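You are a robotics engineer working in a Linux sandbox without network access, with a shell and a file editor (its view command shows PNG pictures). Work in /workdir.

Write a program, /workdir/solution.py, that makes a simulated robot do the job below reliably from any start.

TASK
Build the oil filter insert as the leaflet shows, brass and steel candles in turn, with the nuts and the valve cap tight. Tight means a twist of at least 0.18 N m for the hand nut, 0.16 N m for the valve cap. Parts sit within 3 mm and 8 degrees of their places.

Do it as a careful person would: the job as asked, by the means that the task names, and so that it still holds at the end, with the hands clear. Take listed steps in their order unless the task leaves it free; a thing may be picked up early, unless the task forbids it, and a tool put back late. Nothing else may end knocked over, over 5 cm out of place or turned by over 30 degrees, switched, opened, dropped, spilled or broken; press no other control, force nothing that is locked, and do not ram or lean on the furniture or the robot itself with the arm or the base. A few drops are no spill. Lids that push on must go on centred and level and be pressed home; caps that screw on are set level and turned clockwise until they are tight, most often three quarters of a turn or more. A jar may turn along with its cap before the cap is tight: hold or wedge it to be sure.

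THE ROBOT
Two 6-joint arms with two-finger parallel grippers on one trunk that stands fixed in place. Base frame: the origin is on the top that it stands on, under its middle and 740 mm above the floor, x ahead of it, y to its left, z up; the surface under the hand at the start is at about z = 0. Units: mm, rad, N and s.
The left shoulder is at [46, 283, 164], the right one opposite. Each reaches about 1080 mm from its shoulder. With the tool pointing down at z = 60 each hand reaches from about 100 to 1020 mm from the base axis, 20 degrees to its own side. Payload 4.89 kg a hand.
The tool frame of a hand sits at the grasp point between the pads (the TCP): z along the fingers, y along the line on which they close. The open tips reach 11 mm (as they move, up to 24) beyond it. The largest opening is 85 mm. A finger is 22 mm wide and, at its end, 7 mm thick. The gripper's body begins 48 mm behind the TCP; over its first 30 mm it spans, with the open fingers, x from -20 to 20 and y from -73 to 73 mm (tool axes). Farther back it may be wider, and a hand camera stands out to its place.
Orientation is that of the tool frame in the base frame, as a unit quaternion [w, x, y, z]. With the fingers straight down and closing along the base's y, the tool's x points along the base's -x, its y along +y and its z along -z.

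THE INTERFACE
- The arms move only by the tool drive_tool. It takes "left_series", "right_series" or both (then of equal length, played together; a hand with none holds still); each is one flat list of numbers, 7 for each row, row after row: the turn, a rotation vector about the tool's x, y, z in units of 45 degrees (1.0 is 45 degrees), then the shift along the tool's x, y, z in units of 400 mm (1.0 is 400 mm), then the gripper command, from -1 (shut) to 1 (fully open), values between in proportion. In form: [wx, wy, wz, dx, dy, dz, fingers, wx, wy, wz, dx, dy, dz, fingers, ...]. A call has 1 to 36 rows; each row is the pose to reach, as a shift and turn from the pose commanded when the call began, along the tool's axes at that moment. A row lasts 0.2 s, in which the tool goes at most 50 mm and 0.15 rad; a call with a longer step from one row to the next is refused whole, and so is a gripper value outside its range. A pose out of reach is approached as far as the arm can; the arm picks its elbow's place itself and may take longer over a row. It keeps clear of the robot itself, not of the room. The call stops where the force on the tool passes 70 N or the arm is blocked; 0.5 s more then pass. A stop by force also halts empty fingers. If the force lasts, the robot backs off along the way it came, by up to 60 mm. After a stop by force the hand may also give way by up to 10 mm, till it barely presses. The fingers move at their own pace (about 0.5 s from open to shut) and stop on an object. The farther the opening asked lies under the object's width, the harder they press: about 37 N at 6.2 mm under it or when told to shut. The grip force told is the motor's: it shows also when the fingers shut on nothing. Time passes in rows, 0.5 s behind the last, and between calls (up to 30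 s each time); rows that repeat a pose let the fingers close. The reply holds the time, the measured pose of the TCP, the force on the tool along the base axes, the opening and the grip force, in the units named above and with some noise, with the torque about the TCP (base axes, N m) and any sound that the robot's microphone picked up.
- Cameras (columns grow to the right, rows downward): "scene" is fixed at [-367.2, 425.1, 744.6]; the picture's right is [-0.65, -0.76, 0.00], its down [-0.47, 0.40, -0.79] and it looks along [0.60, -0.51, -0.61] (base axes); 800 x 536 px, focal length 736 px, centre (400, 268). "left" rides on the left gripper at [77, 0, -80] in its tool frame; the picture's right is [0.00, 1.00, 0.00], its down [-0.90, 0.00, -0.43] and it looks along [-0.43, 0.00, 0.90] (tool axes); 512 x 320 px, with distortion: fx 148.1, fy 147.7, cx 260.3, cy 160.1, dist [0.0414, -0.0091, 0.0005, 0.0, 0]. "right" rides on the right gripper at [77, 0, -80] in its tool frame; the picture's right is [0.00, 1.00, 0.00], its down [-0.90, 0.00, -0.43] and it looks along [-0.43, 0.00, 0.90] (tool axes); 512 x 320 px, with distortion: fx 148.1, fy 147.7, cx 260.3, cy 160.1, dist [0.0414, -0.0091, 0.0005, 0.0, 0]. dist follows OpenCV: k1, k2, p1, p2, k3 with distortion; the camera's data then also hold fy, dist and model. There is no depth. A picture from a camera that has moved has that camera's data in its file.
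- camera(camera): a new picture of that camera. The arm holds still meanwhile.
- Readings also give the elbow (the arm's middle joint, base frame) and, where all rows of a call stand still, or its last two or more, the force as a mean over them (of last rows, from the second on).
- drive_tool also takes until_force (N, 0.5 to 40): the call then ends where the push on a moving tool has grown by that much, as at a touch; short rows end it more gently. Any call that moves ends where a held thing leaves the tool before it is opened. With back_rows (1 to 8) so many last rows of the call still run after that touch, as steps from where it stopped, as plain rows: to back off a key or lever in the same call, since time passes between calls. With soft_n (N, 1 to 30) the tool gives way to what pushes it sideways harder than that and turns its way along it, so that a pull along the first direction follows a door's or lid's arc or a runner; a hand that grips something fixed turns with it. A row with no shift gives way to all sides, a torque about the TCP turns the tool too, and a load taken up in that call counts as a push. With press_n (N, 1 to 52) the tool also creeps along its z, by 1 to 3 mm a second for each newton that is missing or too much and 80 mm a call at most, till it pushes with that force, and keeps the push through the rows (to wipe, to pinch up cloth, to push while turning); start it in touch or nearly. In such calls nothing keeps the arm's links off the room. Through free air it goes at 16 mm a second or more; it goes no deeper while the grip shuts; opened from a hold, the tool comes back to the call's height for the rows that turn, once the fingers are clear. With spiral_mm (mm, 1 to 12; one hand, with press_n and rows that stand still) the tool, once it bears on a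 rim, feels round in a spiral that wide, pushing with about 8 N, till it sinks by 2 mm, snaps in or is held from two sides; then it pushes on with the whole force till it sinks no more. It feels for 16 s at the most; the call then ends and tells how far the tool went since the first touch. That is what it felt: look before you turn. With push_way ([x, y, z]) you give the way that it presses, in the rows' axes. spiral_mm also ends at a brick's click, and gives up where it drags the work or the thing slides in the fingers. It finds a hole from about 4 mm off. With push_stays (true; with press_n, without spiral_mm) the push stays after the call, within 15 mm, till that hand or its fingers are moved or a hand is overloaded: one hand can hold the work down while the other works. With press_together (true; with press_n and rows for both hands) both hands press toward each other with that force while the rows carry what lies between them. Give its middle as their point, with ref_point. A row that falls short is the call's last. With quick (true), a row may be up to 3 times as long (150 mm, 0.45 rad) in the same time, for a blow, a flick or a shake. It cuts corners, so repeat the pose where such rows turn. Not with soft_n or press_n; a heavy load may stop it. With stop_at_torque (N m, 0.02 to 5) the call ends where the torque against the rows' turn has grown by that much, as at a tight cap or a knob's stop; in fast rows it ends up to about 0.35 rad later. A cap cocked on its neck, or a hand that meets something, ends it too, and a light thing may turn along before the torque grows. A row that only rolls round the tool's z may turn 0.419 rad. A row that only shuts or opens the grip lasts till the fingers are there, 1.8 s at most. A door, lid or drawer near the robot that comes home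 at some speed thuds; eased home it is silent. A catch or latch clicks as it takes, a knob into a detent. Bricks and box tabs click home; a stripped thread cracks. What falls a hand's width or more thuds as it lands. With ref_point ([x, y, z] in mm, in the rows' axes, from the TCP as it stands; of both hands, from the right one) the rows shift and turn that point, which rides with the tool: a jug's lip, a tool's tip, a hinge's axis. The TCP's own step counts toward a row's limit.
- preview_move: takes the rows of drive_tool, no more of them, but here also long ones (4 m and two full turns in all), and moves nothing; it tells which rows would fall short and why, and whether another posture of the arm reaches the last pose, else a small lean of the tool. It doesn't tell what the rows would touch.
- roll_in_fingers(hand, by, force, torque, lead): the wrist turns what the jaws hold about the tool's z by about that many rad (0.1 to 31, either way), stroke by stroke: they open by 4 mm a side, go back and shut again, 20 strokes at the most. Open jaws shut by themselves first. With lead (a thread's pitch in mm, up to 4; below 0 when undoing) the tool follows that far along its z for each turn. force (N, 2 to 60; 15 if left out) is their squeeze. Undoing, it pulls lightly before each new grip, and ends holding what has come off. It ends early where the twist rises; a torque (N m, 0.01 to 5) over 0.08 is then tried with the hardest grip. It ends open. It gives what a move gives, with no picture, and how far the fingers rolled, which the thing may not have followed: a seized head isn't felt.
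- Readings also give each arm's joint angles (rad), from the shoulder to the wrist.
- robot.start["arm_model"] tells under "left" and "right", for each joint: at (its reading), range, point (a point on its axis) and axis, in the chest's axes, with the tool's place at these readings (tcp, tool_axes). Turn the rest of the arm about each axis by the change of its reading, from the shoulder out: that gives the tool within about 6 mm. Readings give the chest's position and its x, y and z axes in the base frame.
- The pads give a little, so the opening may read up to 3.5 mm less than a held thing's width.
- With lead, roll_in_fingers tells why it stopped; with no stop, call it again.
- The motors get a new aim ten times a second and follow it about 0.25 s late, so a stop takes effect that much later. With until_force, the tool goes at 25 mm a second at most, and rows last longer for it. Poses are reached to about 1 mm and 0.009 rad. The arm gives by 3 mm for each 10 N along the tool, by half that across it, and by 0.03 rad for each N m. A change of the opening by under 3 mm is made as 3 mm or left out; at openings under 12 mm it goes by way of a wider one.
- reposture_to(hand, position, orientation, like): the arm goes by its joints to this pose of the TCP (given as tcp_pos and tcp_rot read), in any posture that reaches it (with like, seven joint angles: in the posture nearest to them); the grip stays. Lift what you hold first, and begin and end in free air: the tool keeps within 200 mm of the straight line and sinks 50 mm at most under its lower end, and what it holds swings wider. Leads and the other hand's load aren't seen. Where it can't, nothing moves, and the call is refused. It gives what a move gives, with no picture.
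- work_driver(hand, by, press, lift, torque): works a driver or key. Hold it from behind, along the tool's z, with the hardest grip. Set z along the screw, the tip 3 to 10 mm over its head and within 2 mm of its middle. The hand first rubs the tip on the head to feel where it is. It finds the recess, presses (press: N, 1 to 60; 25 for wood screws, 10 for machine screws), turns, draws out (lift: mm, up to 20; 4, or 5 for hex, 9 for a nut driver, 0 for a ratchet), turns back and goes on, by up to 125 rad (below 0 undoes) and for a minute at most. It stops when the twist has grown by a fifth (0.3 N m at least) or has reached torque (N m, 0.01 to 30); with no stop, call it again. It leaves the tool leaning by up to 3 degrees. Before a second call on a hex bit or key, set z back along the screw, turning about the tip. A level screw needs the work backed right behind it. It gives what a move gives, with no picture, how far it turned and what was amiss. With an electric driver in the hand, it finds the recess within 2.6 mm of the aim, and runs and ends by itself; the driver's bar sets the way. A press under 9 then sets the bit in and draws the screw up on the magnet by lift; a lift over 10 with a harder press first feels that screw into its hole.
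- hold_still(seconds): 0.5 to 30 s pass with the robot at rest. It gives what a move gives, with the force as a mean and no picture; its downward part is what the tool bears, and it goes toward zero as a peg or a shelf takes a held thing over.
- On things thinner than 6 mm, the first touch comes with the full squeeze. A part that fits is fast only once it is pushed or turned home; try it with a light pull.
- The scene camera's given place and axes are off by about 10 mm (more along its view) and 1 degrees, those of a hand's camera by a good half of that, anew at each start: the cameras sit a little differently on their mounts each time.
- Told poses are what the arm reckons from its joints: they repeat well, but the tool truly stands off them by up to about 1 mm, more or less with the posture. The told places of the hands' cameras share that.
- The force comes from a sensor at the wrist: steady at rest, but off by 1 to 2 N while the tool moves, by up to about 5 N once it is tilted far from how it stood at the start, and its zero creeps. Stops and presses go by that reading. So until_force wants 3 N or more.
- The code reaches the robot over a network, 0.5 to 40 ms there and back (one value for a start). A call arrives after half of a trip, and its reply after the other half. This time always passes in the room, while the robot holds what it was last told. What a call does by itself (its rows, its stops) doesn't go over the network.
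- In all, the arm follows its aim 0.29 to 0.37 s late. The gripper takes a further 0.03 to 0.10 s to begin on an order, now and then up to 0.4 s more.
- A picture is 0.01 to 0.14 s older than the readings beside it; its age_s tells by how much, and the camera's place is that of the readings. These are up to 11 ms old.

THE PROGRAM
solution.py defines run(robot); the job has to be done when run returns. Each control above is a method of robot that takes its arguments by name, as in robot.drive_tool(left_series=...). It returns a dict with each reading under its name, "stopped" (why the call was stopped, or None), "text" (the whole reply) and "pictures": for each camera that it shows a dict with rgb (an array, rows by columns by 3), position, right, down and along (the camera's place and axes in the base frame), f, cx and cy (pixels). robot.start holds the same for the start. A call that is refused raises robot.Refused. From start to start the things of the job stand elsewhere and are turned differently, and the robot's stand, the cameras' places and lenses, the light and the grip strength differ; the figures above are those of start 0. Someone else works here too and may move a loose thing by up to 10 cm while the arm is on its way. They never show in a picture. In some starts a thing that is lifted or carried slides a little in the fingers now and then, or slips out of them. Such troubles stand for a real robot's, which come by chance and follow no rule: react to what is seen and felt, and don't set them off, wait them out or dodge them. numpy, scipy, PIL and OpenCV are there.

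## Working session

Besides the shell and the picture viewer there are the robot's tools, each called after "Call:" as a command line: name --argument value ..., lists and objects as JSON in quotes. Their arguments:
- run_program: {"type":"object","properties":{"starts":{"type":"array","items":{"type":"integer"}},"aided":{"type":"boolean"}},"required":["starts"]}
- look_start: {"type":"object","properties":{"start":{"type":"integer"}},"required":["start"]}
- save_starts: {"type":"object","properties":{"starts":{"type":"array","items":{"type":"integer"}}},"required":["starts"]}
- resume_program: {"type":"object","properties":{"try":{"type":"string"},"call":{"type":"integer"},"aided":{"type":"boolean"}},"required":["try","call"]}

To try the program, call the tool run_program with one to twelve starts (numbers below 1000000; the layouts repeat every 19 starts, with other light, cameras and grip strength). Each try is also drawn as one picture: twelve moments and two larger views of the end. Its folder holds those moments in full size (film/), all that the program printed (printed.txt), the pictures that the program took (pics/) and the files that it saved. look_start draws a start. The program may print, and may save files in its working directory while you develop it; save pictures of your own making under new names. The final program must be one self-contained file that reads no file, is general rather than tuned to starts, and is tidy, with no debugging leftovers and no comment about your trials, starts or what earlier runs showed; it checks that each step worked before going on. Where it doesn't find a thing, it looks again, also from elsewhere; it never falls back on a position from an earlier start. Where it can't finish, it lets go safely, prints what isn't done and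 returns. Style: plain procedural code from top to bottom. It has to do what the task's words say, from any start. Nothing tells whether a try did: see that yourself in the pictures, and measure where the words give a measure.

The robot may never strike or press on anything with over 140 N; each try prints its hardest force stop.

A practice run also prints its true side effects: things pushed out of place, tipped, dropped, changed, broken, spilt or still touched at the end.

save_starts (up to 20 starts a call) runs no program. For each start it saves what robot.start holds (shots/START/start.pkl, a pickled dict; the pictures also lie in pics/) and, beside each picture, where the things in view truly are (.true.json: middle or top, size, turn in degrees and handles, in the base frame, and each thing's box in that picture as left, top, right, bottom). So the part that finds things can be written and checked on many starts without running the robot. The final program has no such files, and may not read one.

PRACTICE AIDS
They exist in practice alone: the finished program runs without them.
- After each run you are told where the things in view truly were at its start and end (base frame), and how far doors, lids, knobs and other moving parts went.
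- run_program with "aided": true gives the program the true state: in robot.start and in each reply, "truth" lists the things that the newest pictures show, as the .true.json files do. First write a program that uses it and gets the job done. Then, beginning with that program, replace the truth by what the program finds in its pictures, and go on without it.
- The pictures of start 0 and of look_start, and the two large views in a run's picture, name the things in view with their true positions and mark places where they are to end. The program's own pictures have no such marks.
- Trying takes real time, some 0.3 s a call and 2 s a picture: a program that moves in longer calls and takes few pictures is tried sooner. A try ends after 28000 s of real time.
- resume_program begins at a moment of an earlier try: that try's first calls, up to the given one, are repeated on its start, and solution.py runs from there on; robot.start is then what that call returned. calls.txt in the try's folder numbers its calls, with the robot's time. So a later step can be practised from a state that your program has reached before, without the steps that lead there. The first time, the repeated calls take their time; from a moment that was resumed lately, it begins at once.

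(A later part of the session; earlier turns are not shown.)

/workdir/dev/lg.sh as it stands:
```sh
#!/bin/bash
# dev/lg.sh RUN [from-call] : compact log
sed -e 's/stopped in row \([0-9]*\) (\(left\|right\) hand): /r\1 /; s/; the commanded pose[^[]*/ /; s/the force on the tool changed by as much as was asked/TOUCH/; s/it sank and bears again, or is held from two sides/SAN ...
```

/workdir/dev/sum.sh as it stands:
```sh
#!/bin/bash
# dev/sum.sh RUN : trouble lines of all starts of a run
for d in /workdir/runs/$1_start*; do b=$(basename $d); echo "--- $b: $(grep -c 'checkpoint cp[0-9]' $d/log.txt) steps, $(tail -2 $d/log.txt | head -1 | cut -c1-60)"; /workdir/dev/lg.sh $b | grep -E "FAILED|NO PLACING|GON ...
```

```bash
cd /workdir && cat src/60_survey.py src/70_pick.py
```

```text
# ---------------------------------------------------------------- looking over the table

def look_from(robot, hand, poses):
    """Views from those of the poses that the hand can reach."""
    take_turn(robot, hand)
    views = []
    for pose in poses:
        way = route(hand, pose)
        if reachable(robot, hand, way) and move(robot, hand, *way):
            views.append(look(robot, hand))
    return views


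def sweep(robot, hand, z):
    """Views of this hand's half of the table."""
    stops = ((340, 400, 90), (520, 420, 0), (520, 190, 0), (470, -20, -50), (320, 20, -60), (200, 120, -80), (290, 210, 20))
    return look_from(robot, hand, [pose_at((x, y * SIDE[hand]), z, yaw * SIDE[hand]) for x, y, yaw in stops])


def circle_round(robot, hand, middle, lift):
    """Views of a spot from four sides, or from as near to that as the arm can stand."""
    away = np.minimum(middle, (520, 900)) - shoulder(hand)
    stand = shoulder(hand) + away * np.clip(np.linalg.norm(away), 280, 720) / np.linalg.norm(away)
    yaws = arm_yaw(hand, stand) + np.array([-135, -45, 45, 135])
    if aim[hand]["pose"][3] > yaws.mean():
        yaws = yaws[::-1]
    return look_from(robot, hand, [pose_at(stand, SAFE + hang(hand) + lift, yaw) for yaw in yaws])


def missing():
    """How many parts of each kind are neither built, held nor known to stand somewhere."""
    known = [part["kind"] for part in job["loose"] + [job["held"]] if part] + [kind for kind, _ in job["built"]]
    return {kind: shape["count"] - known.count(kind) for kind, shape in KINDS.items() if shape["count"] > known.count(kind)}


def forget(part):
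    job["loose"] = [other for other in job["loose"] if other is not part]


def take_stock(views, middle, half):
    """Forget the parts in a window of the table that the views no longer show there, and find the missing ones."""
    for part in list(job["loose"]):
        if (abs(part["place"] - middle) <= half).all():
            seen, support = fit_loose(nearest_views(views, part["place"]), part, filter_solids() + loose_solids(part))
            if support < 0.35 or np.linalg.norm(seen["place"] - part["place"]) > 4:
                log("GONE", part, seen["place"], support)
                forget(part)
    job["loose"] += detect(views, middle, half, missing(), filter_solids()[:1] + loose_solids())
    log("stock: missing", missing())
    map_rack()


def look_again(robot, middle):
    """Take stock of what stands round a spot."""
    hand = min(SIDE, key=lambda hand: abs(np.linalg.norm(middle - shoulder(hand)) - 420) + 150 * (hand != job["hand"]))
    take_stock(circle_round(robot, hand, middle, 30), middle, 135)


def search_table(robot):
    """Take stock of the whole table, from another height than the last time."""
    job["sweeps"] += 1
    hands, z = sorted(SIDE, key=lambda hand: hand != job["hand"]), (215, 180, 250)[job["sweeps"] % 3]
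    take_stock([view for hand in hands for view in sweep(robot, hand, z)], *TABLE)


def survey(robot):
    """Calibrate both cameras on the base and find every part."""
    views = []
    for hand, side in SIDE.items():
        own = sweep(robot, hand, 215)
        for attempt in range(3):
            rough = spot_base(own, (320, 0), (230, 400))[0][:2]
            yaw = arm_yaw(hand, rough)
            stops = [(0, 0, 165, 120), (0, 0, 165, 0), (0, 0, 165, -120), (60, 70, 245, -60), (0, -70, 245, 60)]
            close = look_from(robot, hand, [pose_at(rough + (dx, dy), z, yaw + turn * side) for dx, dy, z, turn in stops])
            pose, support = calibrate(close, rough) if len(close) > 3 else (None, 0)
            log("calibrated", hand, pose, support, calibration[hand])
            if support > 0.5:
                break
            calibration[hand] = np.zeros(6)
            own = sweep(robot, hand, 260 + 40 * attempt)
        else:
            return False
        job["base"] = pose
        views += own + close
    map_room(views)
    take_stock(views, *TABLE)
    return True


def has_plate():
    return ("plate", None) in job["built"]


def filter_outline(pose, view):
    """The edges of the filter as it is built so far that tell where it stands."""
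    if has_plate():
        line = plate_outline(np.r_[pose[:2], KINDS["plate"]["seat"]], spun(pose[2]))[0]
        line = np.vstack([line] + [circle(np.r_[on_ring(pose, degrees), STUD_TOP], 2.85, 20) for degrees in (0, 120, 240)])
    else:
        line = base_outline(pose)[0]
    return line, np.ones(len(line))


def fit_filter(views, reaches=(3, 2, 1.5, 1.2)):
    """The filter's pose in the views, starting from where it is thought to be, and the support of its outline."""
    solids = [(x, y, radius + 1.5, foot, top) for x, y, radius, foot, top in filter_solids()[1:]] + loose_solids()
    return fit(views, filter_outline, job["base"], (3, 3, 3), reaches, solids + held_solids(views[-1]))


def refit_filter(view):
    """Bring the filter's pose up to date from a view. False if it isn't where it was."""
    pose, support = fit_filter([view])
    log("  filter", pose - job["base"], support)
    if support > 0.45:
        job["base"] = pose
    return support > 0.45


def find_filter(robot, hand):
    """Look for the filter round where it last stood."""
    last = job["base"]
    for lift in (30, 110):
        views = circle_round(robot, hand, last[:2], lift)
        if not views:
            continue
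        grid = make_grid(last[:2], 220, 1.5)
        maps = level_maps(views, grid, KINDS["plate"]["seat"] + PLATE if has_plate() else DECK)
        place = best_cell(ring_score(maps, RIM) + (not has_plate()) * band_mean(maps, "green", 0, RIM), grid)[0]
        fits = []
        for turn in range(-56, 57, 8):
            job["base"] = np.r_[place, last[2] + turn]
            fits.append(fit_filter(views, (4, 3, 2, 1.5)))
        job["base"], support = max(fits, key=lambda found: found[1])
        log("FILTER found", job["base"], support, "was", last)
        if support > 0.5:
            return True
        job["base"] = last
    return False

# ---------------------------------------------------------------- picking up

def grip_width(kind):
    return 29.0 if kind == "plate" else 2 * KINDS[kind]["radius"]


def grasp_pose(part, yaw, pitch, along=0):
    """The pose at which the shut fingertips are at the part's axis, as far down as its kind wants.

    A part that lies is taken across, so far along from its middle, at the yaw nearest to the one given.
    """
    shape, lean = KINDS[part["kind"]], abs(np.sin(np.radians(pitch)))
    lowest = PLATE * (part["kind"] == "plate") + min(2, shape["height"] / 4) + 11 * lean
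    if part["way"] is None:
        pose = pose_at(part["place"], max(part["rest"] + shape["face"] - shape["grip"], lowest), yaw, pitch)
    else:
        foot, axes = part_pose(part)
        pose = pose_at(foot + max(shape["face"] / 2 + along - 8 * lean, 9) * axes[:, 2], max(shape["radius"] - 6, lowest),
                       yaw + (part["way"] - yaw + 90) % 180 - 90, pitch)
    pose[:3] -= fingertip(grip_width(part["kind"])) * pose_axes(pose)[:, 2]
    return pose


def wrist_reach(hand, pose):
    return np.linalg.norm(pose[:2] - 250 * pose_axes(pose)[:2, 2] - shoulder(hand))


def grasp_yaws(hand, part, pitch):
    """The yaws to choose from. A lying part can be stood up only by a hand that leans toward its top."""
    middle = arm_yaw(hand, part["place"])
    if part["way"] is None:
        return middle + np.arange(-160, 161, 10)
    return [yaw for yaw in part["way"] + np.arange(-720, 721, 360 if pitch else 180) if abs(yaw - middle) < 165]


def grasp_options(part, pitches):
    """Ways to take a part that leave room for the arm and haven't failed twice, each with a score."""
    long = part["way"] is not None and KINDS[part["kind"]]["face"] > 50
    for hand, pitch, along, play in product(SIDE, pitches, (0, 16, -16, 30, -30) if long else (0,), (12, 7)):
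        failed = [grasp[0] for place, grasp in job["failed"] if grasp[1] == pitch and np.linalg.norm(place - part["place"]) < 8]
        width = grip_width(part["kind"]) + play
        hull, solids = gripper_points(width), all_solids(hand, part)
        for yaw in grasp_yaws(hand, part, pitch) if len(failed) < 2 else ():
            pose = grasp_pose(part, yaw, pitch, along)
            reach = wrist_reach(hand, pose)
            gap = clearance(hand, pose, hull, solids) if 230 < reach < 860 else -9
            effort = (abs(yaw - aim[hand]["pose"][3]) + abs(yaw - arm_yaw(hand, pose))) / 150 + (hand != job["hand"])
            awkward = 5 * ramp(reach, 290, 230) + 4 * ramp(reach, 650, 860) + 2 * (play < 10) + abs(pitch) / 5 + abs(along) / 8
            if gap > -1:
                again = 8 * any(abs(yaw - other) < 50 for other in failed) + 20 * (hand == job["shunned"])
                yield min(gap, 12) + 0.1 * min(gap, 30) - effort - awkward - again, part, hand, width, (yaw, pitch, along)


def plan_grasp(robot, parts):
    """Choose among these parts the part, hand, opening and grasp with the most room that the arm can reach.

    Leaning grasps come in only where no straight one is good enough.
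    """
    options, refused = [], []
    for standing, lying, least in (((0,), (), 5), ((-15, 15, 25), (RAISING,), 0), ((-35, -25, 35, 45), (0,), -99)):
        options += [option for part in parts for option in grasp_options(part, standing if part["way"] is None else lying)]
        for score, part, hand, width, grasp in sorted(options, key=lambda option: -option[0]):
            choice = (id(part), hand, grasp[1])
            if score < least or any(choice == other and abs(grasp[0] - yaw) < 45 for other, yaw in refused):
                continue
            take_turn(robot, hand)
            aim[hand]["width"] = width
            pose = grasp_pose(part, *grasp)
            if reachable(robot, hand, route(hand, pose, max(pose[2], 60))):
                log("grasp", part["kind"], part["place"], part["way"], hand, np.array(grasp), width, "score", score, "refused", len(refused))
                return part, hand, width, grasp
            refused.append((choice, grasp[0]))
    return None


def approach(robot, part, hand, grasp):
    """Come down round a part in two looks. Gives the views, or None if the part isn't there or the way is blocked."""
    views, over = [], max(solid[4] for solid in part_solids(part)) + 34
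    if not move(robot, hand, *route(hand, at_height(grasp_pose(part, *grasp), SAFE + 25))):
        return None
    for reaches, least in (((4, 3, 2, 1.5, 1.2), 0.22), ((2.5, 2, 1.5, 1.2), 0.35)):
        if views and not move(robot, hand, at_height(grasp_pose(part, *grasp), over), step=6, until_force=8):
            return None
        views.append(look(robot, hand))
        seen, support = fit_loose(views[-1:], part, filter_solids() + loose_solids(part), reaches)
        log(" seen", seen["place"] - part["place"], seen["way"], support)
        if support < least:
            return None
        part.update(seen)
    pose = grasp_pose(part, *grasp)
    move(robot, hand, at_height(pose, over - 5), pose, step=5, until_force=6)
    return views if aim[hand]["pose"][2] < pose[2] + 2 else None


def pick(robot, kind):
    """Take a part of this kind and lift it a little. True if the working hand then holds it."""
    plan = plan_grasp(robot, [part for part in job["loose"] if part["kind"] == kind])
    if plan is None:
        log("NO GRASP", kind)
        job["loose"], job["failed"] = [part for part in job["loose"] if part["kind"] != kind], []
        return False
    part, hand, width, grasp = plan
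    views = approach(robot, part, hand, grasp)
    forget(part)
    if views and abs(set_fingers(robot, hand, 0) - grip_width(kind)) < 2:
        (tool, axes), (foot, own) = tool_pose(hand), part_pose(part)
        foot = axes.T @ (foot - tool) * (1, 0, 1)
        own = axes.T @ (spun(plate_spin(views, part["place"])) if kind == "plate" else own)
        log(" shut", now[hand + "_width"], now[hand + "_finger_force"], foot)
        job["held"] = {"kind": kind, "foot": foot, "axes": own, "taken": (foot, own), "leans": own[2, 2] > -0.99}
        move(robot, hand, shifted(hand, dz=20), step=10)
        if holding(hand):
            return True
    log("PICK FAILED", bool(views), now[hand + "_width"])
    job["held"] = None
    job["failed"].append((part["place"], grasp))
    set_fingers(robot, hand, width)
    rise(robot, hand)
    look_again(robot, part["place"])
    return False


def holding(hand):
    return job["held"] is not None and now[hand + "_width"] > grip_width(job["held"]["kind"]) - 4


def plate_spin(views, place):
    """The yaw of one of the stud holes of the plate that lies here; they are the three smallest of its nine."""
    grid = make_grid(place, RIM, 1.0)
    maps = level_maps(views, grid, PLATE)
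    small, large = ring_score(maps, STUD_HOLE), ring_score(maps, TIP_HOLE)
    yaws, studs = pattern_yaw(small - large, grid, place, RING, np.array([0, 120, 240]))
    _, holes = pattern_yaw(small + large, grid, place, RING, np.arange(0, 360, 40))
    return yaws[np.argmax(studs + 2 * holes)]


def measure_held(view):
    """See how the part sits in the fingers now. False if it has slid or swung so far that it wants a new grip."""
    held, (tool, axes) = job["held"], view["tool"]
    kind = held["kind"]

    def placed(change):
        turn = Rotation.from_rotvec(change[3:], degrees=True).as_matrix()
        return pivot + change[:3] + turn @ (held["taken"][0] - pivot), turn @ held["taken"][1]

    def outline(change, view):
        foot, own = placed(change)
        if kind == "plate":
            return plate_outline(tool + axes @ foot, axes @ own)
        return part_outline(kind, tool + axes @ foot, axes @ own, view)

    pivot, spin = np.array([0, 0, fingertip(grip_width(kind)) - 6]), 2 * (kind == "plate")
    change, support = fit([view], outline, np.zeros(6), (0.3, 0.5, 0.6, 0.2, 0.5, spin), (3, 2, 1.5, 1.2, 1.2))
    depth = held["taken"][0][2] - KINDS[kind]["face" if kind != "plate" else "height"]
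    others = [fit([view], outline, (0, 0, slide, 0, swing, 0), (0.4, 0.5, 2, 1, 4, spin), (3, 2, 1.2))
              for slide in np.arange(0, fingertip(grip_width(kind)) - depth, 3) for swing in (0, -7, 7)]
    other, better = max(others, key=lambda found: found[1])
    slid = better > support + 0.15 and np.linalg.norm(placed(other)[0] - placed(change)[0]) > 2.5
    held["foot"], held["axes"] = placed(other if slid else change)
    log("  held", kind, change, support, "SLID" if slid else "other", other, better)
    return not slid and support > 0.25
```

```bash
cd /workdir && cat src/80_place.py src/90_run.py dev/tail.py
```

```text
# ---------------------------------------------------------------- putting in place

def carrying_pose(place, z, yaw, way=None):
    """The tool's pose at about this yaw that rests the held part at this place and height: upright, or lying along a way."""
    held = job["held"]
    foot, own = part_pose(loose_part(held["kind"], place, z, way))
    axes = Rotation.align_vectors([own[:, 2]], [upright(yaw) @ held["axes"][:, 2]])[0].as_matrix() @ upright(yaw)
    return pose_of(foot - axes @ held["foot"], axes, yaw)


def foot_height(hand):
    return held_pose(tool_pose(hand))[0][2]


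def lowered(hand, z):
    """The pose straight under the present one at which the held part's foot is at this height."""
    return at_height(aim[hand]["pose"], tool_pose(hand)[0][2] + z - foot_height(hand))


def release(robot, hand):
    set_fingers(robot, hand, grip_width(job["held"]["kind"]) + 8)
    job["held"] = None
    rise(robot, hand)


def resting_options(hand):
    """Ways to put the held part on a free spot of the table: the part as it would rest, and the poses that it takes.

    A part that is held across the fingers can only be laid down, so that the hand can then lean in and stand it up.
    """
    kind, across = job["held"]["kind"], job["held"]["axes"][0, 2]
    spots, others = make_grid((320, 0), (140, 400), 20).reshape(-1, 2), np.array(all_solids(hand))
    room = (np.linalg.norm(spots[:, None] - others[:, :2], axis=2) - others[:, 2]).min(1) - KINDS[kind]["radius"]
    score = np.minimum(room, 70) - abs(np.linalg.norm(spots - shoulder(hand), axis=1) - 400) / 6
    score -= np.linalg.norm(spots - aim[hand]["pose"][:2], axis=1) / 40
    for index in [index for index in np.argsort(-score) if room[index] > 25][:60]:
        spot = spots[index]
        for yaw in sorted(arm_yaw(hand, spot) + np.arange(-150, 151, 30), key=lambda yaw: abs(yaw - aim[hand]["pose"][3])):
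            if abs(across) < 0.95:
                yield loose_part(kind, spot, 0.0), [carrying_pose(spot, 0, yaw)]
            elif room[index] > KINDS[kind]["height"] / 2 + 10:
                part = loose_part(kind, spot, 0.0, yaw + 180 * (across > 0))
                for raising in grasp_yaws(hand, part, RAISING):
                    yield part, [carrying_pose(spot, 0, yaw, part["way"]), grasp_pose(part, raising, RAISING)]


def set_down(robot, hand):
    """Put the held part on the table where it is easy to take again. True if it is there."""
    hull, solids = gripper_points(grip_width(job["held"]["kind"]) + 12), all_solids(hand)
    for part, poses in resting_options(hand):
        if (all(270 < wrist_reach(hand, pose) < 800 and clearance(hand, pose, hull, solids) > 8 for pose in poses)
                and all(reachable(robot, hand, route(hand, pose)) for pose in poses)):
            if move(robot, hand, *route(hand, poses[0] + (0, 0, 30, 0, 0, 0))):
                move(robot, hand, shifted(hand, dz=-33), step=2, until_force=4)
            log("set down", part, poses[0], held_pose(tool_pose(hand))[0], holding(hand))
            if not holding(hand) or aim[hand]["pose"][2] > poses[0][2] + 25:
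                return False
            job["loose"].append(part)
            release(robot, hand)
            return True
    log("NO SPOT")
    return False


def plate_yaw(near):
    """The tool's yaw, nearest to the one given, at which the held plate's stud holes are over the studs."""
    hole = upright(0) @ job["held"]["axes"][:, 0]
    return near + (job["base"][2] - np.degrees(np.arctan2(hole[1], hole[0])) - near + 60) % 120 - 60


def plan_placing(robot, hand, kind, degrees):
    """The yaw with the most room for the hand at the part's seat; for a thread, one that leaves a long first turn."""
    place, shape, options = built_place(kind, degrees), KINDS[kind], []
    depth = shape.get("deep", shape["seat"])
    hull = gripper_points(grip_width(kind) + 8)
    solids = [solid for solid in all_solids(hand) if np.hypot(*(solid[:2] - place)) > 1]
    middle = arm_yaw(hand, place)
    yaws = middle + np.arange(-150, 151, 10)
    if kind == "plate":
        yaws = [yaw for yaw in plate_yaw(0) + np.arange(-480, 481, 120) if abs(yaw - middle) < 150]
    for yaw in yaws:
        gap = clearance(hand, carrying_pose(place, depth, yaw), hull, solids)
        facing = heading(yaw) @ (job["base"][:2] - place) / RING
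        short = 9 * ("pitch" in shape and yaw < middle + 55)
        options.append((min(gap, 7) + 1.5 * facing - abs(yaw - aim[hand]["pose"][3]) / 200 - short, gap, yaw))
    for _, gap, yaw in sorted(options, reverse=True):
        if gap > -2 and reachable(robot, hand, route(hand, carrying_pose(place, depth, yaw))):
            log("place", kind, degrees, round(yaw), "gap", round(gap, 1))
            return yaw
    return None


def bring_over(robot, hand, kind, degrees):
    """Carry the held part to just over its seat and line it up by sight. True if it got there."""
    mouth = KINDS[kind]["mouth"]
    for _ in range(2):
        yaw = plan_placing(robot, hand, kind, degrees)
        if yaw is None:
            log("NO PLACING")
            job["shunned"] = hand
            return False
        # The plate would hide the base, so it stops short of it for the look.
        aside = 105 * heading(yaw) * (kind == "plate")
        if not move(robot, hand, *route(hand, carrying_pose(built_place(kind, degrees) + aside, SAFE + 8, yaw))):
            return False
        view = look(robot, hand)
        if not measure_held(view):
            return False
        if refit_filter(view):
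            break
        if not (find_filter(robot, hand) and holding(hand)):
            return False
    else:
        return False
    if kind == "plate":
        yaw = plate_yaw(yaw)
        if not move(robot, hand, carrying_pose(built_place(kind, degrees), SAFE + 8, yaw)):
            return False
    if mouth < 100:
        if not move(robot, hand, carrying_pose(built_place(kind, degrees), mouth + 24, yaw), step=25):
            return False
        view = look(robot, hand)
        if not (measure_held(view) and refit_filter(view)):
            return False
    return move(robot, hand, carrying_pose(built_place(kind, degrees), mouth + 4, yaw), step=6, until_force=8)


def insert(robot, hand, kind):
    """Push the held part down into its seat, feeling for the way in if it catches. True if it went all the way."""
    shape = KINDS[kind]
    depth = shape.get("deep", shape["seat"])
    log("  off", held_pose(tool_pose(hand))[0])
    move(robot, hand, lowered(hand, max(depth - 2, shape["mouth"] - 16)), step=1.5, until_force=12)
    log("  first", held_pose(tool_pose(hand))[0], now[hand + "_wrist_force"])
    if holding(hand) and foot_height(hand) > max(depth + 2.5, shape["mouth"] - 12):
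        now.update(robot.drive_tool(**rows_for(hand, [aim[hand]["pose"]] * 3), press_n=8, spiral_mm=4))
        adopt_readings(hand)
        log("  SPIRAL", now["stopped"], held_pose(tool_pose(hand))[0], now[hand + "_wrist_force"], now["clock"])
    if holding(hand) and foot_height(hand) > depth + 1.5:
        move(robot, hand, lowered(hand, depth - 2), step=4, until_force=10)
        log("  second", held_pose(tool_pose(hand))[0], now[hand + "_wrist_force"])
    return holding(hand) and foot_height(hand) < depth + 2.5


# ---------------------------------------------------------------- screwing on

def twist(hand):
    """How far the wrist's last joint is turned clockwise from the middle of its range, in rad."""
    return -SIDE[hand] * now[hand + "_joint angles"][6]


def roll(robot, hand, angle, step, sink, **options):
    """Turn the hand clockwise about its own axis, in steps of at most so many rad, while it sinks by so many mm.

    Gives the angle that it turned and whether the twist stopped it.
    """
    count, start = int(np.clip(np.ceil(max(abs(angle) / step, abs(sink) / 0.5)), 1, 36)), twist(hand)
    rows = [[0, 0, share * angle / (np.pi / 4), 0, 0, share * np.clip(sink, -18, 18) / 400, aim[hand]["width"] / 42.6 - 1]
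            for share in np.arange(1, count + 1) / count]
    now.update(robot.drive_tool(**{hand + "_series": np.ravel(rows).tolist()}, **options))
    adopt_readings(hand)
    log("   roll %.2f" % angle, "twist %.2f" % twist(hand), tool_pose(hand)[0], now[hand + "_wrist_force"], now[hand + "_moment"][2], now[hand + "_width"], now[hand + "_finger_force"], now["stopped"])
    return twist(hand) - start, "torque" in (now["stopped"] or "")


def seated_pose(kind, degrees, yaw):
    """The pose at which the fingers hold a part that is home."""
    return grasp_pose(loose_part(kind, built_place(kind, degrees), KINDS[kind]["seat"]), yaw, 0)


def regrip(robot, hand, kind, degrees, start):
    """Let go of a nut or the cap, turn the wrist back to this twist and grip again. True if the fingers found it."""
    set_fingers(robot, hand, grip_width(kind) + 10)
    roll(robot, hand, start - twist(hand), 0.41, aim[hand]["pose"][2] - seated_pose(kind, degrees, 0)[2] - 1.5)
    return abs(set_fingers(robot, hand, 0) - grip_width(kind)) < 2


def tighten(robot, hand, kind):
    """Turn in small steps till the wrist holds well over the twist that counts as tight. True if it is tight.

    A weak grip slips round before that; the most that it has held then has to do.
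    """
    twists = [0.0]
    while len(twists) < 20 and min(twists[-2:]) < KINDS[kind]["tight"] + 0.07:
        roll(robot, hand, 0.08, 0.04, 0)
        twists.append(now[hand + "_moment"][2])
    log("  tighten", np.array(twists), now[hand + "_finger_force"])
    return sorted(twists)[-2] > KINDS[kind]["tight"] + 0.02


def run_down(robot, hand, kind, degrees, to_go):
    """Run a nut or the cap down its thread stroke by stroke, by about so many rad, and tighten it. True if it is tight.

    Where it jams more than a turn too soon, it is backed off by a stroke and tried again.
    """
    lead = KINDS[kind]["pitch"] * 5.8 / (2 * np.pi)
    for _ in range(14):
        if not regrip(robot, hand, kind, degrees, -2.9):
            return False
        turned, stopped = roll(robot, hand, 5.8, 0.41, lead, stop_at_torque=0.15)
        to_go -= turned
        if stopped and to_go > 2 * np.pi:
            log("JAMMED", to_go)
            if regrip(robot, hand, kind, degrees, 2.9):
                to_go = min(to_go - roll(robot, hand, -5.8, 0.41, -lead, stop_at_torque=0.5)[0], 2 * np.pi * KINDS[kind]["turns"])
        elif stopped and regrip(robot, hand, kind, degrees, min(twist(hand) - 0.3, 1.0)) and tighten(robot, hand, kind):
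            return True
    return False


def screw_on(robot, hand, kind, degrees):
    """Start a nut or the cap on its thread under a light push and run it down. True if it is tight."""
    turned = roll(robot, hand, 2.9 - twist(hand), 0.3, 0, press_n=6, stop_at_torque=0.15)[0]
    return run_down(robot, hand, kind, degrees, 2 * np.pi * KINDS[kind]["turns"] - turned)


def retighten(robot, kind, degrees):
    """Come down on a nut or the cap that is already on and tighten it once more. True if it is tight."""
    for _ in range(4):
        hand, place = job["hand"], built_place(kind, degrees)
        yaw = arm_yaw(hand, place) + 60
        aim[hand]["width"] = grip_width(kind) + 12
        way = route(hand, at_height(seated_pose(kind, degrees, yaw), SAFE + 30))
        if not (reachable(robot, hand, way) and move(robot, hand, *way)):
            take_turn(robot, OTHER[hand])
        elif not refit_filter(look(robot, hand)):
            find_filter(robot, hand)
        else:
            tight = (move(robot, hand, seated_pose(kind, degrees, yaw), step=5, until_force=8)
                     and abs(set_fingers(robot, hand, 0) - grip_width(kind)) < 2
                     and (tighten(robot, hand, kind) or run_down(robot, hand, kind, degrees, 0)))
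            set_fingers(robot, hand, grip_width(kind) + 10)
            rise(robot, hand)
            if tight:
                return True
    return False


# ---------------------------------------------------------------- one part from the table to its place

def fetch(robot, kind):
    """Get a part of this kind into the fingers, upright and straight from above. True if the working hand then holds it."""
    for _ in range(3):
        if job["held"] is None:
            if not any(part["kind"] == kind for part in job["loose"]):
                search_table(robot)
            if not pick(robot, kind):
                return False
        if not job["held"]["leans"]:
            return True
        if not set_down(robot, job["hand"]):
            return False
    return False


def seen_at(view, kind, degrees, height):
    """How well the view shows this part at its place in the filter, with its foot at this height."""
    spot = np.r_[built_place(kind, degrees), height]
    at, support = fit([view], lambda at, view: part_outline(kind, at, np.eye(3), view), spot, (2, 2, 0.5), (2, 1.5, 1.2),
                      filter_solids() + loose_solids())
    log("  seated", kind, at - spot, support)
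    return support


def is_home(robot, view, kind, degrees, inserted):
    """Find out where the part has gone, from a view with the fingers empty. True if it is in its place."""
    shape, place = KINDS[kind], view["tool"][0][:2]
    if np.linalg.norm(place - built_place(kind, degrees)) < 10:
        if inserted or "pitch" not in shape:
            # The poppet sinks out of sight in the plate's neck.
            if kind == "poppet" and inserted or seen_at(view, kind, degrees, shape["seat"]) > (0.35 if inserted else 0.55):
                return True
            inserted = inserted or kind == "poppet"
        elif seen_at(view, kind, degrees, shape["deep"]) > 0.45:
            job["loose"].append(loose_part(kind, built_place(kind, degrees), shape["deep"]))
            return False
    log("DROPPED" if not inserted else "UNSEATED")
    look_again(robot, place)
    return inserted and kind in missing()


def fit_part(robot, kind, degrees):
    """Fetch a part and put it in its place, trying again where that fails. True if it is home."""
    threaded = "pitch" in KINDS[kind]
    for _ in range(10):
        inserted = fetch(robot, kind) and bring_over(robot, job["hand"], kind, degrees) and insert(robot, job["hand"], kind)
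        hand = job["hand"]
        tight = inserted and threaded and screw_on(robot, hand, kind, degrees)
        if not inserted and holding(hand):
            log("PLACE FAILED", now[hand + "_width"], tool_pose(hand)[0])
            rise(robot, hand)
            set_down(robot, hand)
        if inserted or job["held"] and not holding(hand):
            release(robot, hand)
            view = look(robot, hand)
            if is_home(robot, view, kind, degrees, inserted):
                job["built"].append((kind, degrees))
                job["shunned"] = None
                refit_filter(view)
                return not threaded or tight or retighten(robot, kind, degrees)
    return False

# ---------------------------------------------------------------- the job

def begin(robot):
    now.update(robot.start)
    for hand in SIDE:
        aim[hand] = {"width": 85.2}
        adopt_readings(hand)
    for hand in sorted(SIDE, key=lambda hand: aim[hand]["pose"][1] * SIDE[hand]):
        park(robot, hand)
    return survey(robot)


def build(robot):
    """Take the leaflet's steps in their order. Gives what went wrong, or None."""
    for kind, degrees in STEPS[len(job["built"]):]:
        checkpoint()
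        if not fit_part(robot, kind, degrees):
            return "a %s could not be fitted" % kind
        # Each nut draws the plate down a little and so eases the others.
        if (kind, degrees) == ("nut", 240) and not all([retighten(robot, "nut", nut) for nut in (0, 120, 240)]):
            return "a nut could not be tightened"
    return None


def finish(robot, trouble):
    """Put down what is still held, take the hands away and tell how the job stands."""
    if job["held"] is not None and not set_down(robot, job["hand"]):
        release(robot, job["hand"])
    if job["hand"]:
        park(robot, job["hand"])
    if trouble:
        print("Not done: %s. Not in place: %s." % (trouble, ", ".join(kind for kind, _ in STEPS[len(job["built"]):]) or "nothing"))
    else:
        print("The filter insert is built; its nuts and cap are tight.")


def run(robot):
    try:
        trouble = build(robot) if begin(robot) else "the filter base was not found"
    except robot.Refused as refusal:
        log("CRASH", refusal)
        trouble = "a move was refused (%s)" % refusal
    finish(robot, trouble)


# ======== development only
import pickle, time, os, traceback
np.set_printoptions(precision=2, suppress=True, linewidth=200)
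DEV = {"calls": 0, "t0": time.time(), "file": None}
def log(*a):
    if a[0] == "   roll 0.08": return
    if DEV["file"] is None: DEV["file"] = open("log.txt", "w")
    print("[%d]" % DEV["calls"], *[("%.2f" % x if isinstance(x, (float, np.floating)) else x) for x in a], file=DEV["file"], flush=True)
def checkpoint(tag=None):
    name = "cp%s.pkl" % (tag or len(job["built"]))
    pickle.dump((DEV["calls"], {k: v for k, v in now.items() if k != "pictures"}, aim, (camera_gaps, camera_casts), job, calibration), open(name, "wb"))
    log("== checkpoint", name, "clock", now.get("clock"), "real %.0f" % (time.time() - DEV["t0"]))
class Counted:
    def __init__(s, r): s.r = r; s.start = r.start; s.Refused = r.Refused
    def __getattr__(s, n):
        def f(**k):
            DEV["calls"] += 1
            r = getattr(s.r, n)(**k)
            if n == "preview_move" and "fall short" in r["text"]: log("  preview:", r["text"][:230].replace("\n", " "))
            if n == "camera": DEV["raw"] = r["pictures"][k["camera"]]["rgb"]
            extra = {a: b for a, b in r.items() if not a.startswith(("left_", "right_", "chest", "right ", "left ")) and a not in ("stopped", "text", "clock", "pictures")}
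            extra = {a: b for a, b in extra.items() if a not in ("taken", "every row is in reach", "head pan, tilt") and not a.startswith(("row","stopped in"))}
            if extra: log("EXTRA", extra)
            return r
        return f
_look = look
def look(robot, hand):
    v = _look(robot, hand)
    pickle.dump(({**{k: x for k, x in v.items() if k not in ("tone", "free", "rgb")}, "raw": DEV["raw"]}, DEV["calls"], job, calibration), open("v%04d.pkl" % DEV["calls"], "wb"))
    return v
def restore(path):
    c, n, a, m, j, cal = pickle.load(open(path, "rb"))
    DEV["calls"] = c; now.update(n); aim.update(a); camera_gaps.update(m[0]); camera_casts.update(m[1]); job.update(j); calibration.update(cal)
    for p in job["loose"]: p.setdefault("way", None)
_run = run
def run(robot):
    try: _run(Counted(robot))
    except Exception: log("CRASH", traceback.format_exc()); raise
    log("end clock", now.get("clock"), "real %.0f" % (time.time() - DEV["t0"]))
    checkpoint("end")
def resumed(robot, path):
    robot = Counted(robot); restore(path)
    try: finish(robot, build(robot))
    except Exception: log("CRASH", traceback.format_exc()); raise
    checkpoint("end")
```

```bash
cd /workdir && dev/sum.sh 025
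```

```text
--- 025_start20: 20 steps, [651] end clock 1033.10 real 2355
[160] PICK FAILED True 8.40
--- 025_start23: 20 steps, [629] end clock 1033.50 real 1943
--- 025_start27: 20 steps, [718] end clock 1135.50 real 2455
[366] PICK FAILED False 33.60
--- 025_start29: 0 steps, [151] end clock 172.80 real 147
--- 025_start32: 18 steps, [7261] end clock 1404.50 real 3368
[975] PLACE FAILED 16.00 [177.9 393.5 41.1]
[1673] PLACE FAILED 16.00 [177.9 393.5 41. ]
[2371] PLACE FAILED 16.00 [177.9 393.5 41. ]
[3069] PLACE FAILED 16.00 [177.9 393.5 41. ]
[3767] PLACE FAILED 16.00 [177.9 393.5 41. ]
[4465] PLACE FAILED 16.00 [177.9 393.5 41. ]
[5163] PLACE FAILED 16.00 [177.9 393.5 41. ]
[5861] PLACE FAILED 16.00 [177.9 393.5 41. ]
--- 025_start33: 20 steps, [756] end clock 1161.30 real 2609
[667] PICK FAILED False 28.40
--- 025_start34: 20 steps, [660] end clock 1098.60 real 2051
[337] PICK FAILED True 0.00
--- 025_start35: 20 steps, [638] end clock 1018.10 real 2276
--- 025_start36: 20 steps, [671] end clock 1102.40 real 2003
[584] PICK FAILED False 28.00
--- 025_start37: 14 steps, [961] end clock 1155.70 real 1189
[75] stock: missing {'cap': 1}
[258] DROPPED
[270] stock: missing {'cap': 1}
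[364] EXTRA {'heard': 'thud'}
[366] DROPPED
[378] stock: missing {'washer': 1, 'cap': 1}
[453] GONE {'kind': 'nut', 'place': array([488.82, 66.55]), 'rest': 0.0, 'way': None} [488.71 64.35] 0.04
[453] stock: missing {'cap': 1}
```

```bash
cd /workdir && W=260 dev/lg.sh 025_start29 | head -70
```

```text
[38] calibrated left [ 180.1 -120.46 60. ] 0.91 [ 0.93 1.29 -3.03 0.05 -0.36 -1.28]
[63] no room on the way right [ 176.18 -117.29 165. 44.79 0. 0. ]
[63] no room on the way right [ 176.18 -117.29 165. 164.79 0. 0. ]
[70] calibrated right None 0 [0. 0. 0. 0. 0. 0.]
[94] no room on the way right [ 175.51 -118.72 165. 44.68 0. 0. ]
[94] no room on the way right [ 175.51 -118.72 165. 164.68 0. 0. ]
[101] calibrated right None 0 [0. 0. 0. 0. 0. 0.]
[125] no room on the way right [ 175.62 -116.94 165. 44.91 0. 0. ]
[125] no room on the way right [ 175.62 -116.94 165. 164.91 0. 0. ]
[132] calibrated right None 0 [0. 0. 0. 0. 0. 0.]
[147] no room on the way right [ 200. -120. 340. 80. 0. 0.]
[151] end clock 172.80 real 147
[151] == checkpoint cpend.pkl clock 172.80 real 147
```

```bash
cd /workdir && W=230 dev/lg.sh 025_start32 | grep -n -A14 "cp17" | head -40; W=230 dev/lg.sh 025_start32 | awk '/cp17/{f=1} f' | grep -v "preview:" | grep -v "no room" | head -40; W=230 dev/lg.sh 025_start32 | awk '/cp17/{f=1} f' | cut -d' ' -f2-9 | sort | uniq -c | sort -rn | head
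```

```text
321:[535] == checkpoint cp17.pkl clock 882.90 real 1676
322-[537] preview: right hand would fall short: row 11 (row 11: the arm would meet the other arm; short by 79.0 mm and 0.0 rad; no clear posture reaches the last pose from here)
323-[539] preview: left hand would fall short: row 8 (row 8: the arm would meet the robot's body; short by 62.0 mm and 0.0 rad; another posture of the arm reaches the last pose)
324-[540] preview: left hand would fall short: row 7, 8 (row 7: the arm would meet the robot's body; short by 65.0 mm and 0.0 rad; another posture of the arm reaches the last pose)
325-[542] preview: right hand would fall short: row 11 (row 11: the arm would meet the robot's body; short by 62.0 mm and 0.0 rad; another posture of the arm reaches the last pose)
326-[544] preview: left hand would fall short: row 8 (row 8: the arm would meet the robot's body; short by 61.0 mm and 0.0 rad; another posture of the arm reaches the last pose)
327-[545] preview: left hand would fall short: row 8 (row 8: the arm would meet the robot's body; short by 63.0 mm and 0.0 rad; another posture of the arm reaches the last pose)
328-[547] preview: right hand would fall short: row 11 (row 11: the arm would meet the robot's body; short by 60.0 mm and 0.0 rad; another posture of the arm reaches the last pose)
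329-[549] preview: left hand would fall short: row 6, 7, 8 (row 6: the arm would meet the robot's body; short by 41.0 mm and 0.14 rad; no clear posture reaches the last pose from here)
330-[550] preview: left hand would fall short: row 11 (row 11: the arm would meet the robot's body; short by 60.0 mm and 0.0 rad; another posture of the arm reaches the last pose)
331-[552] preview: right hand would fall short: row 10 (row 10: the arm would meet the robot's body; short by 56.0 mm and 0.0 rad; another posture of the arm reaches the last pose)
332-[554] preview: left hand would fall short: row 11, 12, 13 (row 11: the arm would meet the robot's body; short by 6.0 mm and 0.07 rad; no clear posture reaches the last pose from here)
333-[556] preview: right hand would fall short: row 10 (row 10: the arm would meet the robot's body; short by 62.0 mm and 0.0 rad; another posture of the arm reaches the last pose)
334-[557] preview: right hand would fall short: row 9, 10 (row 9: the arm would meet the other arm; short by 82.0 mm and 0.0 rad; no clear posture reaches the last pose from here)
335-[558] preview: right hand would fall short: row 9, 10, 11 (row 9: the arm would meet the other arm; short by 4.0 mm and 0.017 rad; no clear posture reaches the last pose from here)
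[535] == checkpoint cp17.pkl clock 882.90 real 1676
[561] NO GRASP poppet
[604] found poppet [161.43 400.18] 0.00 None 0.89
[604] stock: missing {}
[620] grasp poppet [161.43 400.18] None right [-26.31 45. 0. ] 28.00 score 1.07 refused 8
[622] seen [0.55 0.9 ] None 1.00
[624] seen [ 0.09 -0.02] None 0.93
[626] shut 16.00 30.50 [-6.92 -0. 31.73]
[975] NO SPOT
[975] PLACE FAILED 16.00 [177.9 393.5 41.1]
[976] stop right [177.35 393.49 71.83 -26.31 45. 0. ] [177.9 393.5 41. ] None [-0.9, 0.2, -0.5]
[977] stop right [177.35 393.49 195.47 -26.31 45. 0. ] [177.9 393.5 41. ] None [-0.8, 0.4, -0.4]
[1325] NO SPOT
[1673] NO SPOT
[1673] PLACE FAILED 16.00 [177.9 393.5 41. ]
[1674] stop right [177.9 393.5 66. -26.3 45.09 -0.1 ] [177.9 393.5 41. ] None [-1.0, -0.1, -0.4]
[1675] stop right [177.9 393.5 195.47 -26.3 45.09 -0.1 ] [177.9 393.5 41. ] None [-0.5, 0.2, -0.7]
[2023] NO SPOT
[2371] NO SPOT
[2371] PLACE FAILED 16.00 [177.9 393.5 41. ]
[2372] stop right [177.9 393.5 66. -26.3 45.09 -0.1 ] [177.9 393.5 41. ] None [-0.8, -0.3, -0.6]
[2373] stop right [177.9 393.5 195.47 -26.3 45.09 -0.1 ] [177.9 393.5 41. ] None [-0.7, -0.1, -0.6]
[2721] NO SPOT
[3069] NO SPOT
[3069] PLACE FAILED 16.00 [177.9 393.5 41. ]
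[3070] stop right [177.9 393.5 66. -26.3 45.09 -0.1 ] [177.9 393.5 41. ] None [-0.7, 0.1, -0.6]
[3071] stop right [177.9 393.5 195.47 -26.3 45.09 -0.1 ] [177.9 393.5 41. ] None [-0.8, 0.3, -0.7]
[3419] NO SPOT
[3767] NO SPOT
[3767] PLACE FAILED 16.00 [177.9 393.5 41. ]
[3768] stop right [177.9 393.5 66. -26.3 45.09 -0.1 ] [177.9 393.5 41. ] None [-0.6, 0.1, -0.8]
[3769] stop right [177.9 393.5 195.47 -26.3 45.09 -0.1 ] [177.9 393.5 41. ] None [-0.4, -0.1, -0.8]
[4117] NO SPOT
[4465] NO SPOT
[4465] PLACE FAILED 16.00 [177.9 393.5 41. ]
[4466] stop right [177.9 393.5 66. -26.3 45.09 -0.1 ] [177.9 393.5 41. ] None [-0.6, 0.2, -1.2]
[4467] stop right [177.9 393.5 195.47 -26.3 45.09 -0.1 ] [177.9 393.5 41. ] None [-0.6, 0.3, -0.9]
[4815] NO SPOT
[5163] NO SPOT
[5163] PLACE FAILED 16.00 [177.9 393.5 41. ]
   5688 preview: right hand would fall short: row 1
    924 preview: right hand would fall short: row 1,
     19 no room on the way right [222.94 -64.24
     19 no room on the way right [222.78 -83.57
     19 no room on the way right [203.11 -64.89
     19 no room on the way right [202.93 -84.22
     19 no room on the way right [183.32 -65.56
     19 no room on the way right [183.12 -84.92
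     19 no room on the way right [163.57 -66.26
     19 no room on the way right [163.35 -85.65
```

```bash
cd /workdir && W=260 dev/lg.sh 025_start32 536 632; grep -n "^6[23][0-9]\b" runs/025_start32/calls.txt | head -14 | cut -c1-250; ls runs/025_start32 | grep -v pkl; ls runs/025_start32/film
```

```text
[537] preview: right hand would fall short: row 11 (row 11: the arm would meet the other arm; short by 79.0 mm and 0.0 rad; no clear posture reaches the last pose from here)
[539] preview: left hand would fall short: row 8 (row 8: the arm would meet the robot's body; short by 62.0 mm and 0.0 rad; another posture of the arm reaches the last pose)
[540] preview: left hand would fall short: row 7, 8 (row 7: the arm would meet the robot's body; short by 65.0 mm and 0.0 rad; another posture of the arm reaches the last pose)
[542] preview: right hand would fall short: row 11 (row 11: the arm would meet the robot's body; short by 62.0 mm and 0.0 rad; another posture of the arm reaches the last pose)
[544] preview: left hand would fall short: row 8 (row 8: the arm would meet the robot's body; short by 61.0 mm and 0.0 rad; another posture of the arm reaches the last pose)
[545] preview: left hand would fall short: row 8 (row 8: the arm would meet the robot's body; short by 63.0 mm and 0.0 rad; another posture of the arm reaches the last pose)
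[547] preview: right hand would fall short: row 11 (row 11: the arm would meet the robot's body; short by 60.0 mm and 0.0 rad; another posture of the arm reaches the last pose)
[549] preview: left hand would fall short: row 6, 7, 8 (row 6: the arm would meet the robot's body; short by 41.0 mm and 0.14 rad; no clear posture reaches the last pose from here)
[550] preview: left hand would fall short: row 11 (row 11: the arm would meet the robot's body; short by 60.0 mm and 0.0 rad; another posture of the arm reaches the last pose)
[552] preview: right hand would fall short: row 10 (row 10: the arm would meet the robot's body; short by 56.0 mm and 0.0 rad; another posture of the arm reaches the last pose)
[554] preview: left hand would fall short: row 11, 12, 13 (row 11: the arm would meet the robot's body; short by 6.0 mm and 0.07 rad; no clear posture reaches the last pose from here)
[556] preview: right hand would fall short: row 10 (row 10: the arm would meet the robot's body; short by 62.0 mm and 0.0 rad; another posture of the arm reaches the last pose)
[557] preview: right hand would fall short: row 9, 10 (row 9: the arm would meet the other arm; short by 82.0 mm and 0.0 rad; no clear posture reaches the last pose from here)
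[558] preview: right hand would fall short: row 9, 10, 11 (row 9: the arm would meet the other arm; short by 4.0 mm and 0.017 rad; no clear posture reaches the last pose from here)
[559] preview: right hand would fall short: row 9, 10 (row 9: the arm would meet the other arm; short by 76.0 mm and 0.0 rad; no clear posture reaches the last pose from here)
[560] preview: right hand would fall short: row 9, 10 (row 9: the arm would meet the other arm; short by 83.0 mm and 0.0 rad; no clear posture reaches the last pose from here)
[561] preview: right hand would fall short: row 9, 10 (row 9: the arm would meet the other arm; short by 85.0 mm and 0.0 rad; no clear posture reaches the last pose from here)
[561] NO GRASP poppet
[604] found poppet [161.43 400.18] 0.00 None 0.89
[604] stock: missing {}
[606] preview: right hand would fall short: row 11 (row 11: the arm would meet the other arm; short by 75.0 mm and 0.0 rad; no clear posture reaches the last pose from here)
[608] preview: left hand would fall short: row 7, 8 (row 7: the arm would meet the robot's body; short by 62.0 mm and 0.0 rad; another posture of the arm reaches the last pose)
[609] preview: left hand would fall short: row 7, 8 (row 7: the arm would meet the robot's body; short by 59.0 mm and 0.0 rad; another posture of the arm reaches the last pose)
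[611] preview: right hand would fall short: row 11 (row 11: the arm would meet the robot's body; short by 60.0 mm and 0.0 rad; another posture of the arm reaches the last pose)
[613] preview: left hand would fall short: row 8 (row 8: the arm would meet the robot's body; short by 56.0 mm and 0.0 rad; another posture of the arm reaches the last pose)
[615] preview: right hand would fall short: row 11 (row 11: the arm would meet the robot's body; short by 57.0 mm and 0.0 rad; another posture of the arm reaches the last pose)
[617] preview: left hand would fall short: row 7, 8 (row 7: the arm would meet the robot's body; short by 72.0 mm and 0.0 rad; no clear posture reaches the last pose from here; it does with the tool turned by [-0.14, 0.175, 0.157] rad about the 
[618] preview: left hand would fall short: row 11 (row 11: the arm would meet the robot's body; short by 60.0 mm and 0.0 rad; another posture of the arm reaches the last pose)
[620] grasp poppet [161.43 400.18] None right [-26.31 45. 0. ] 28.00 score 1.07 refused 8
[622] seen [0.55 0.9 ] None 1.00
[624] seen [ 0.09 -0.02] None 0.93
[626] shut 16.00 30.50 [-6.92 -0. 31.73]
[628] preview: right hand would fall short: row 1 (row 1: the arm would meet the robot's body; short by 145.0 mm and 0.0 rad; another posture of the arm reaches the last pose)
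[629] preview: right hand would fall short: row 1 (row 1: the arm would meet the robot's body; short by 145.0 mm and 0.0 rad; another posture of the arm reaches the last pose)
[630] preview: right hand would fall short: row 1, 2 (row 1: the arm would meet the robot's body; short by 145.0 mm and 0.0 rad; another posture of the arm reaches the last pose)
[631] preview: right hand would fall short: row 1 (row 1: the arm would meet the robot's body; short by 145.0 mm and 0.0 rad; another posture of the arm reaches the last pose)
[632] preview: right hand would fall short: row 1 (row 1: the arm would meet the robot's body; short by 145.0 mm and 0.0 rad; another posture of the arm reaches the last pose)
620:620 996.8 s preview_move
621:621 1002.5 s drive_tool
622:622 1002.5 s camera
623:623 1008.5 s drive_tool
624:624 1008.5 s camera
625:625 1010.6 s drive_tool
626:626 1011.7 s drive_tool
627:627 1012.7 s drive_tool
628:628 1012.8 s preview_move
629:629 1012.8 s preview_move
630:630 1012.9 s preview_move
631:631 1013.0 s preview_move
632:632 1013.0 s preview_move
633:633 1013.1 s preview_move
calls.txt
film
film.png
log.txt
pics
printed.txt
solution.py
00_0s.png
01_41s.png
02_84s.png
03_176s.png
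04_249s.png
05_347s.png
06_485s.png
07_672s.png
08_872s.png
09_1076s.png
10_1256s.png
11_1405s.png
```

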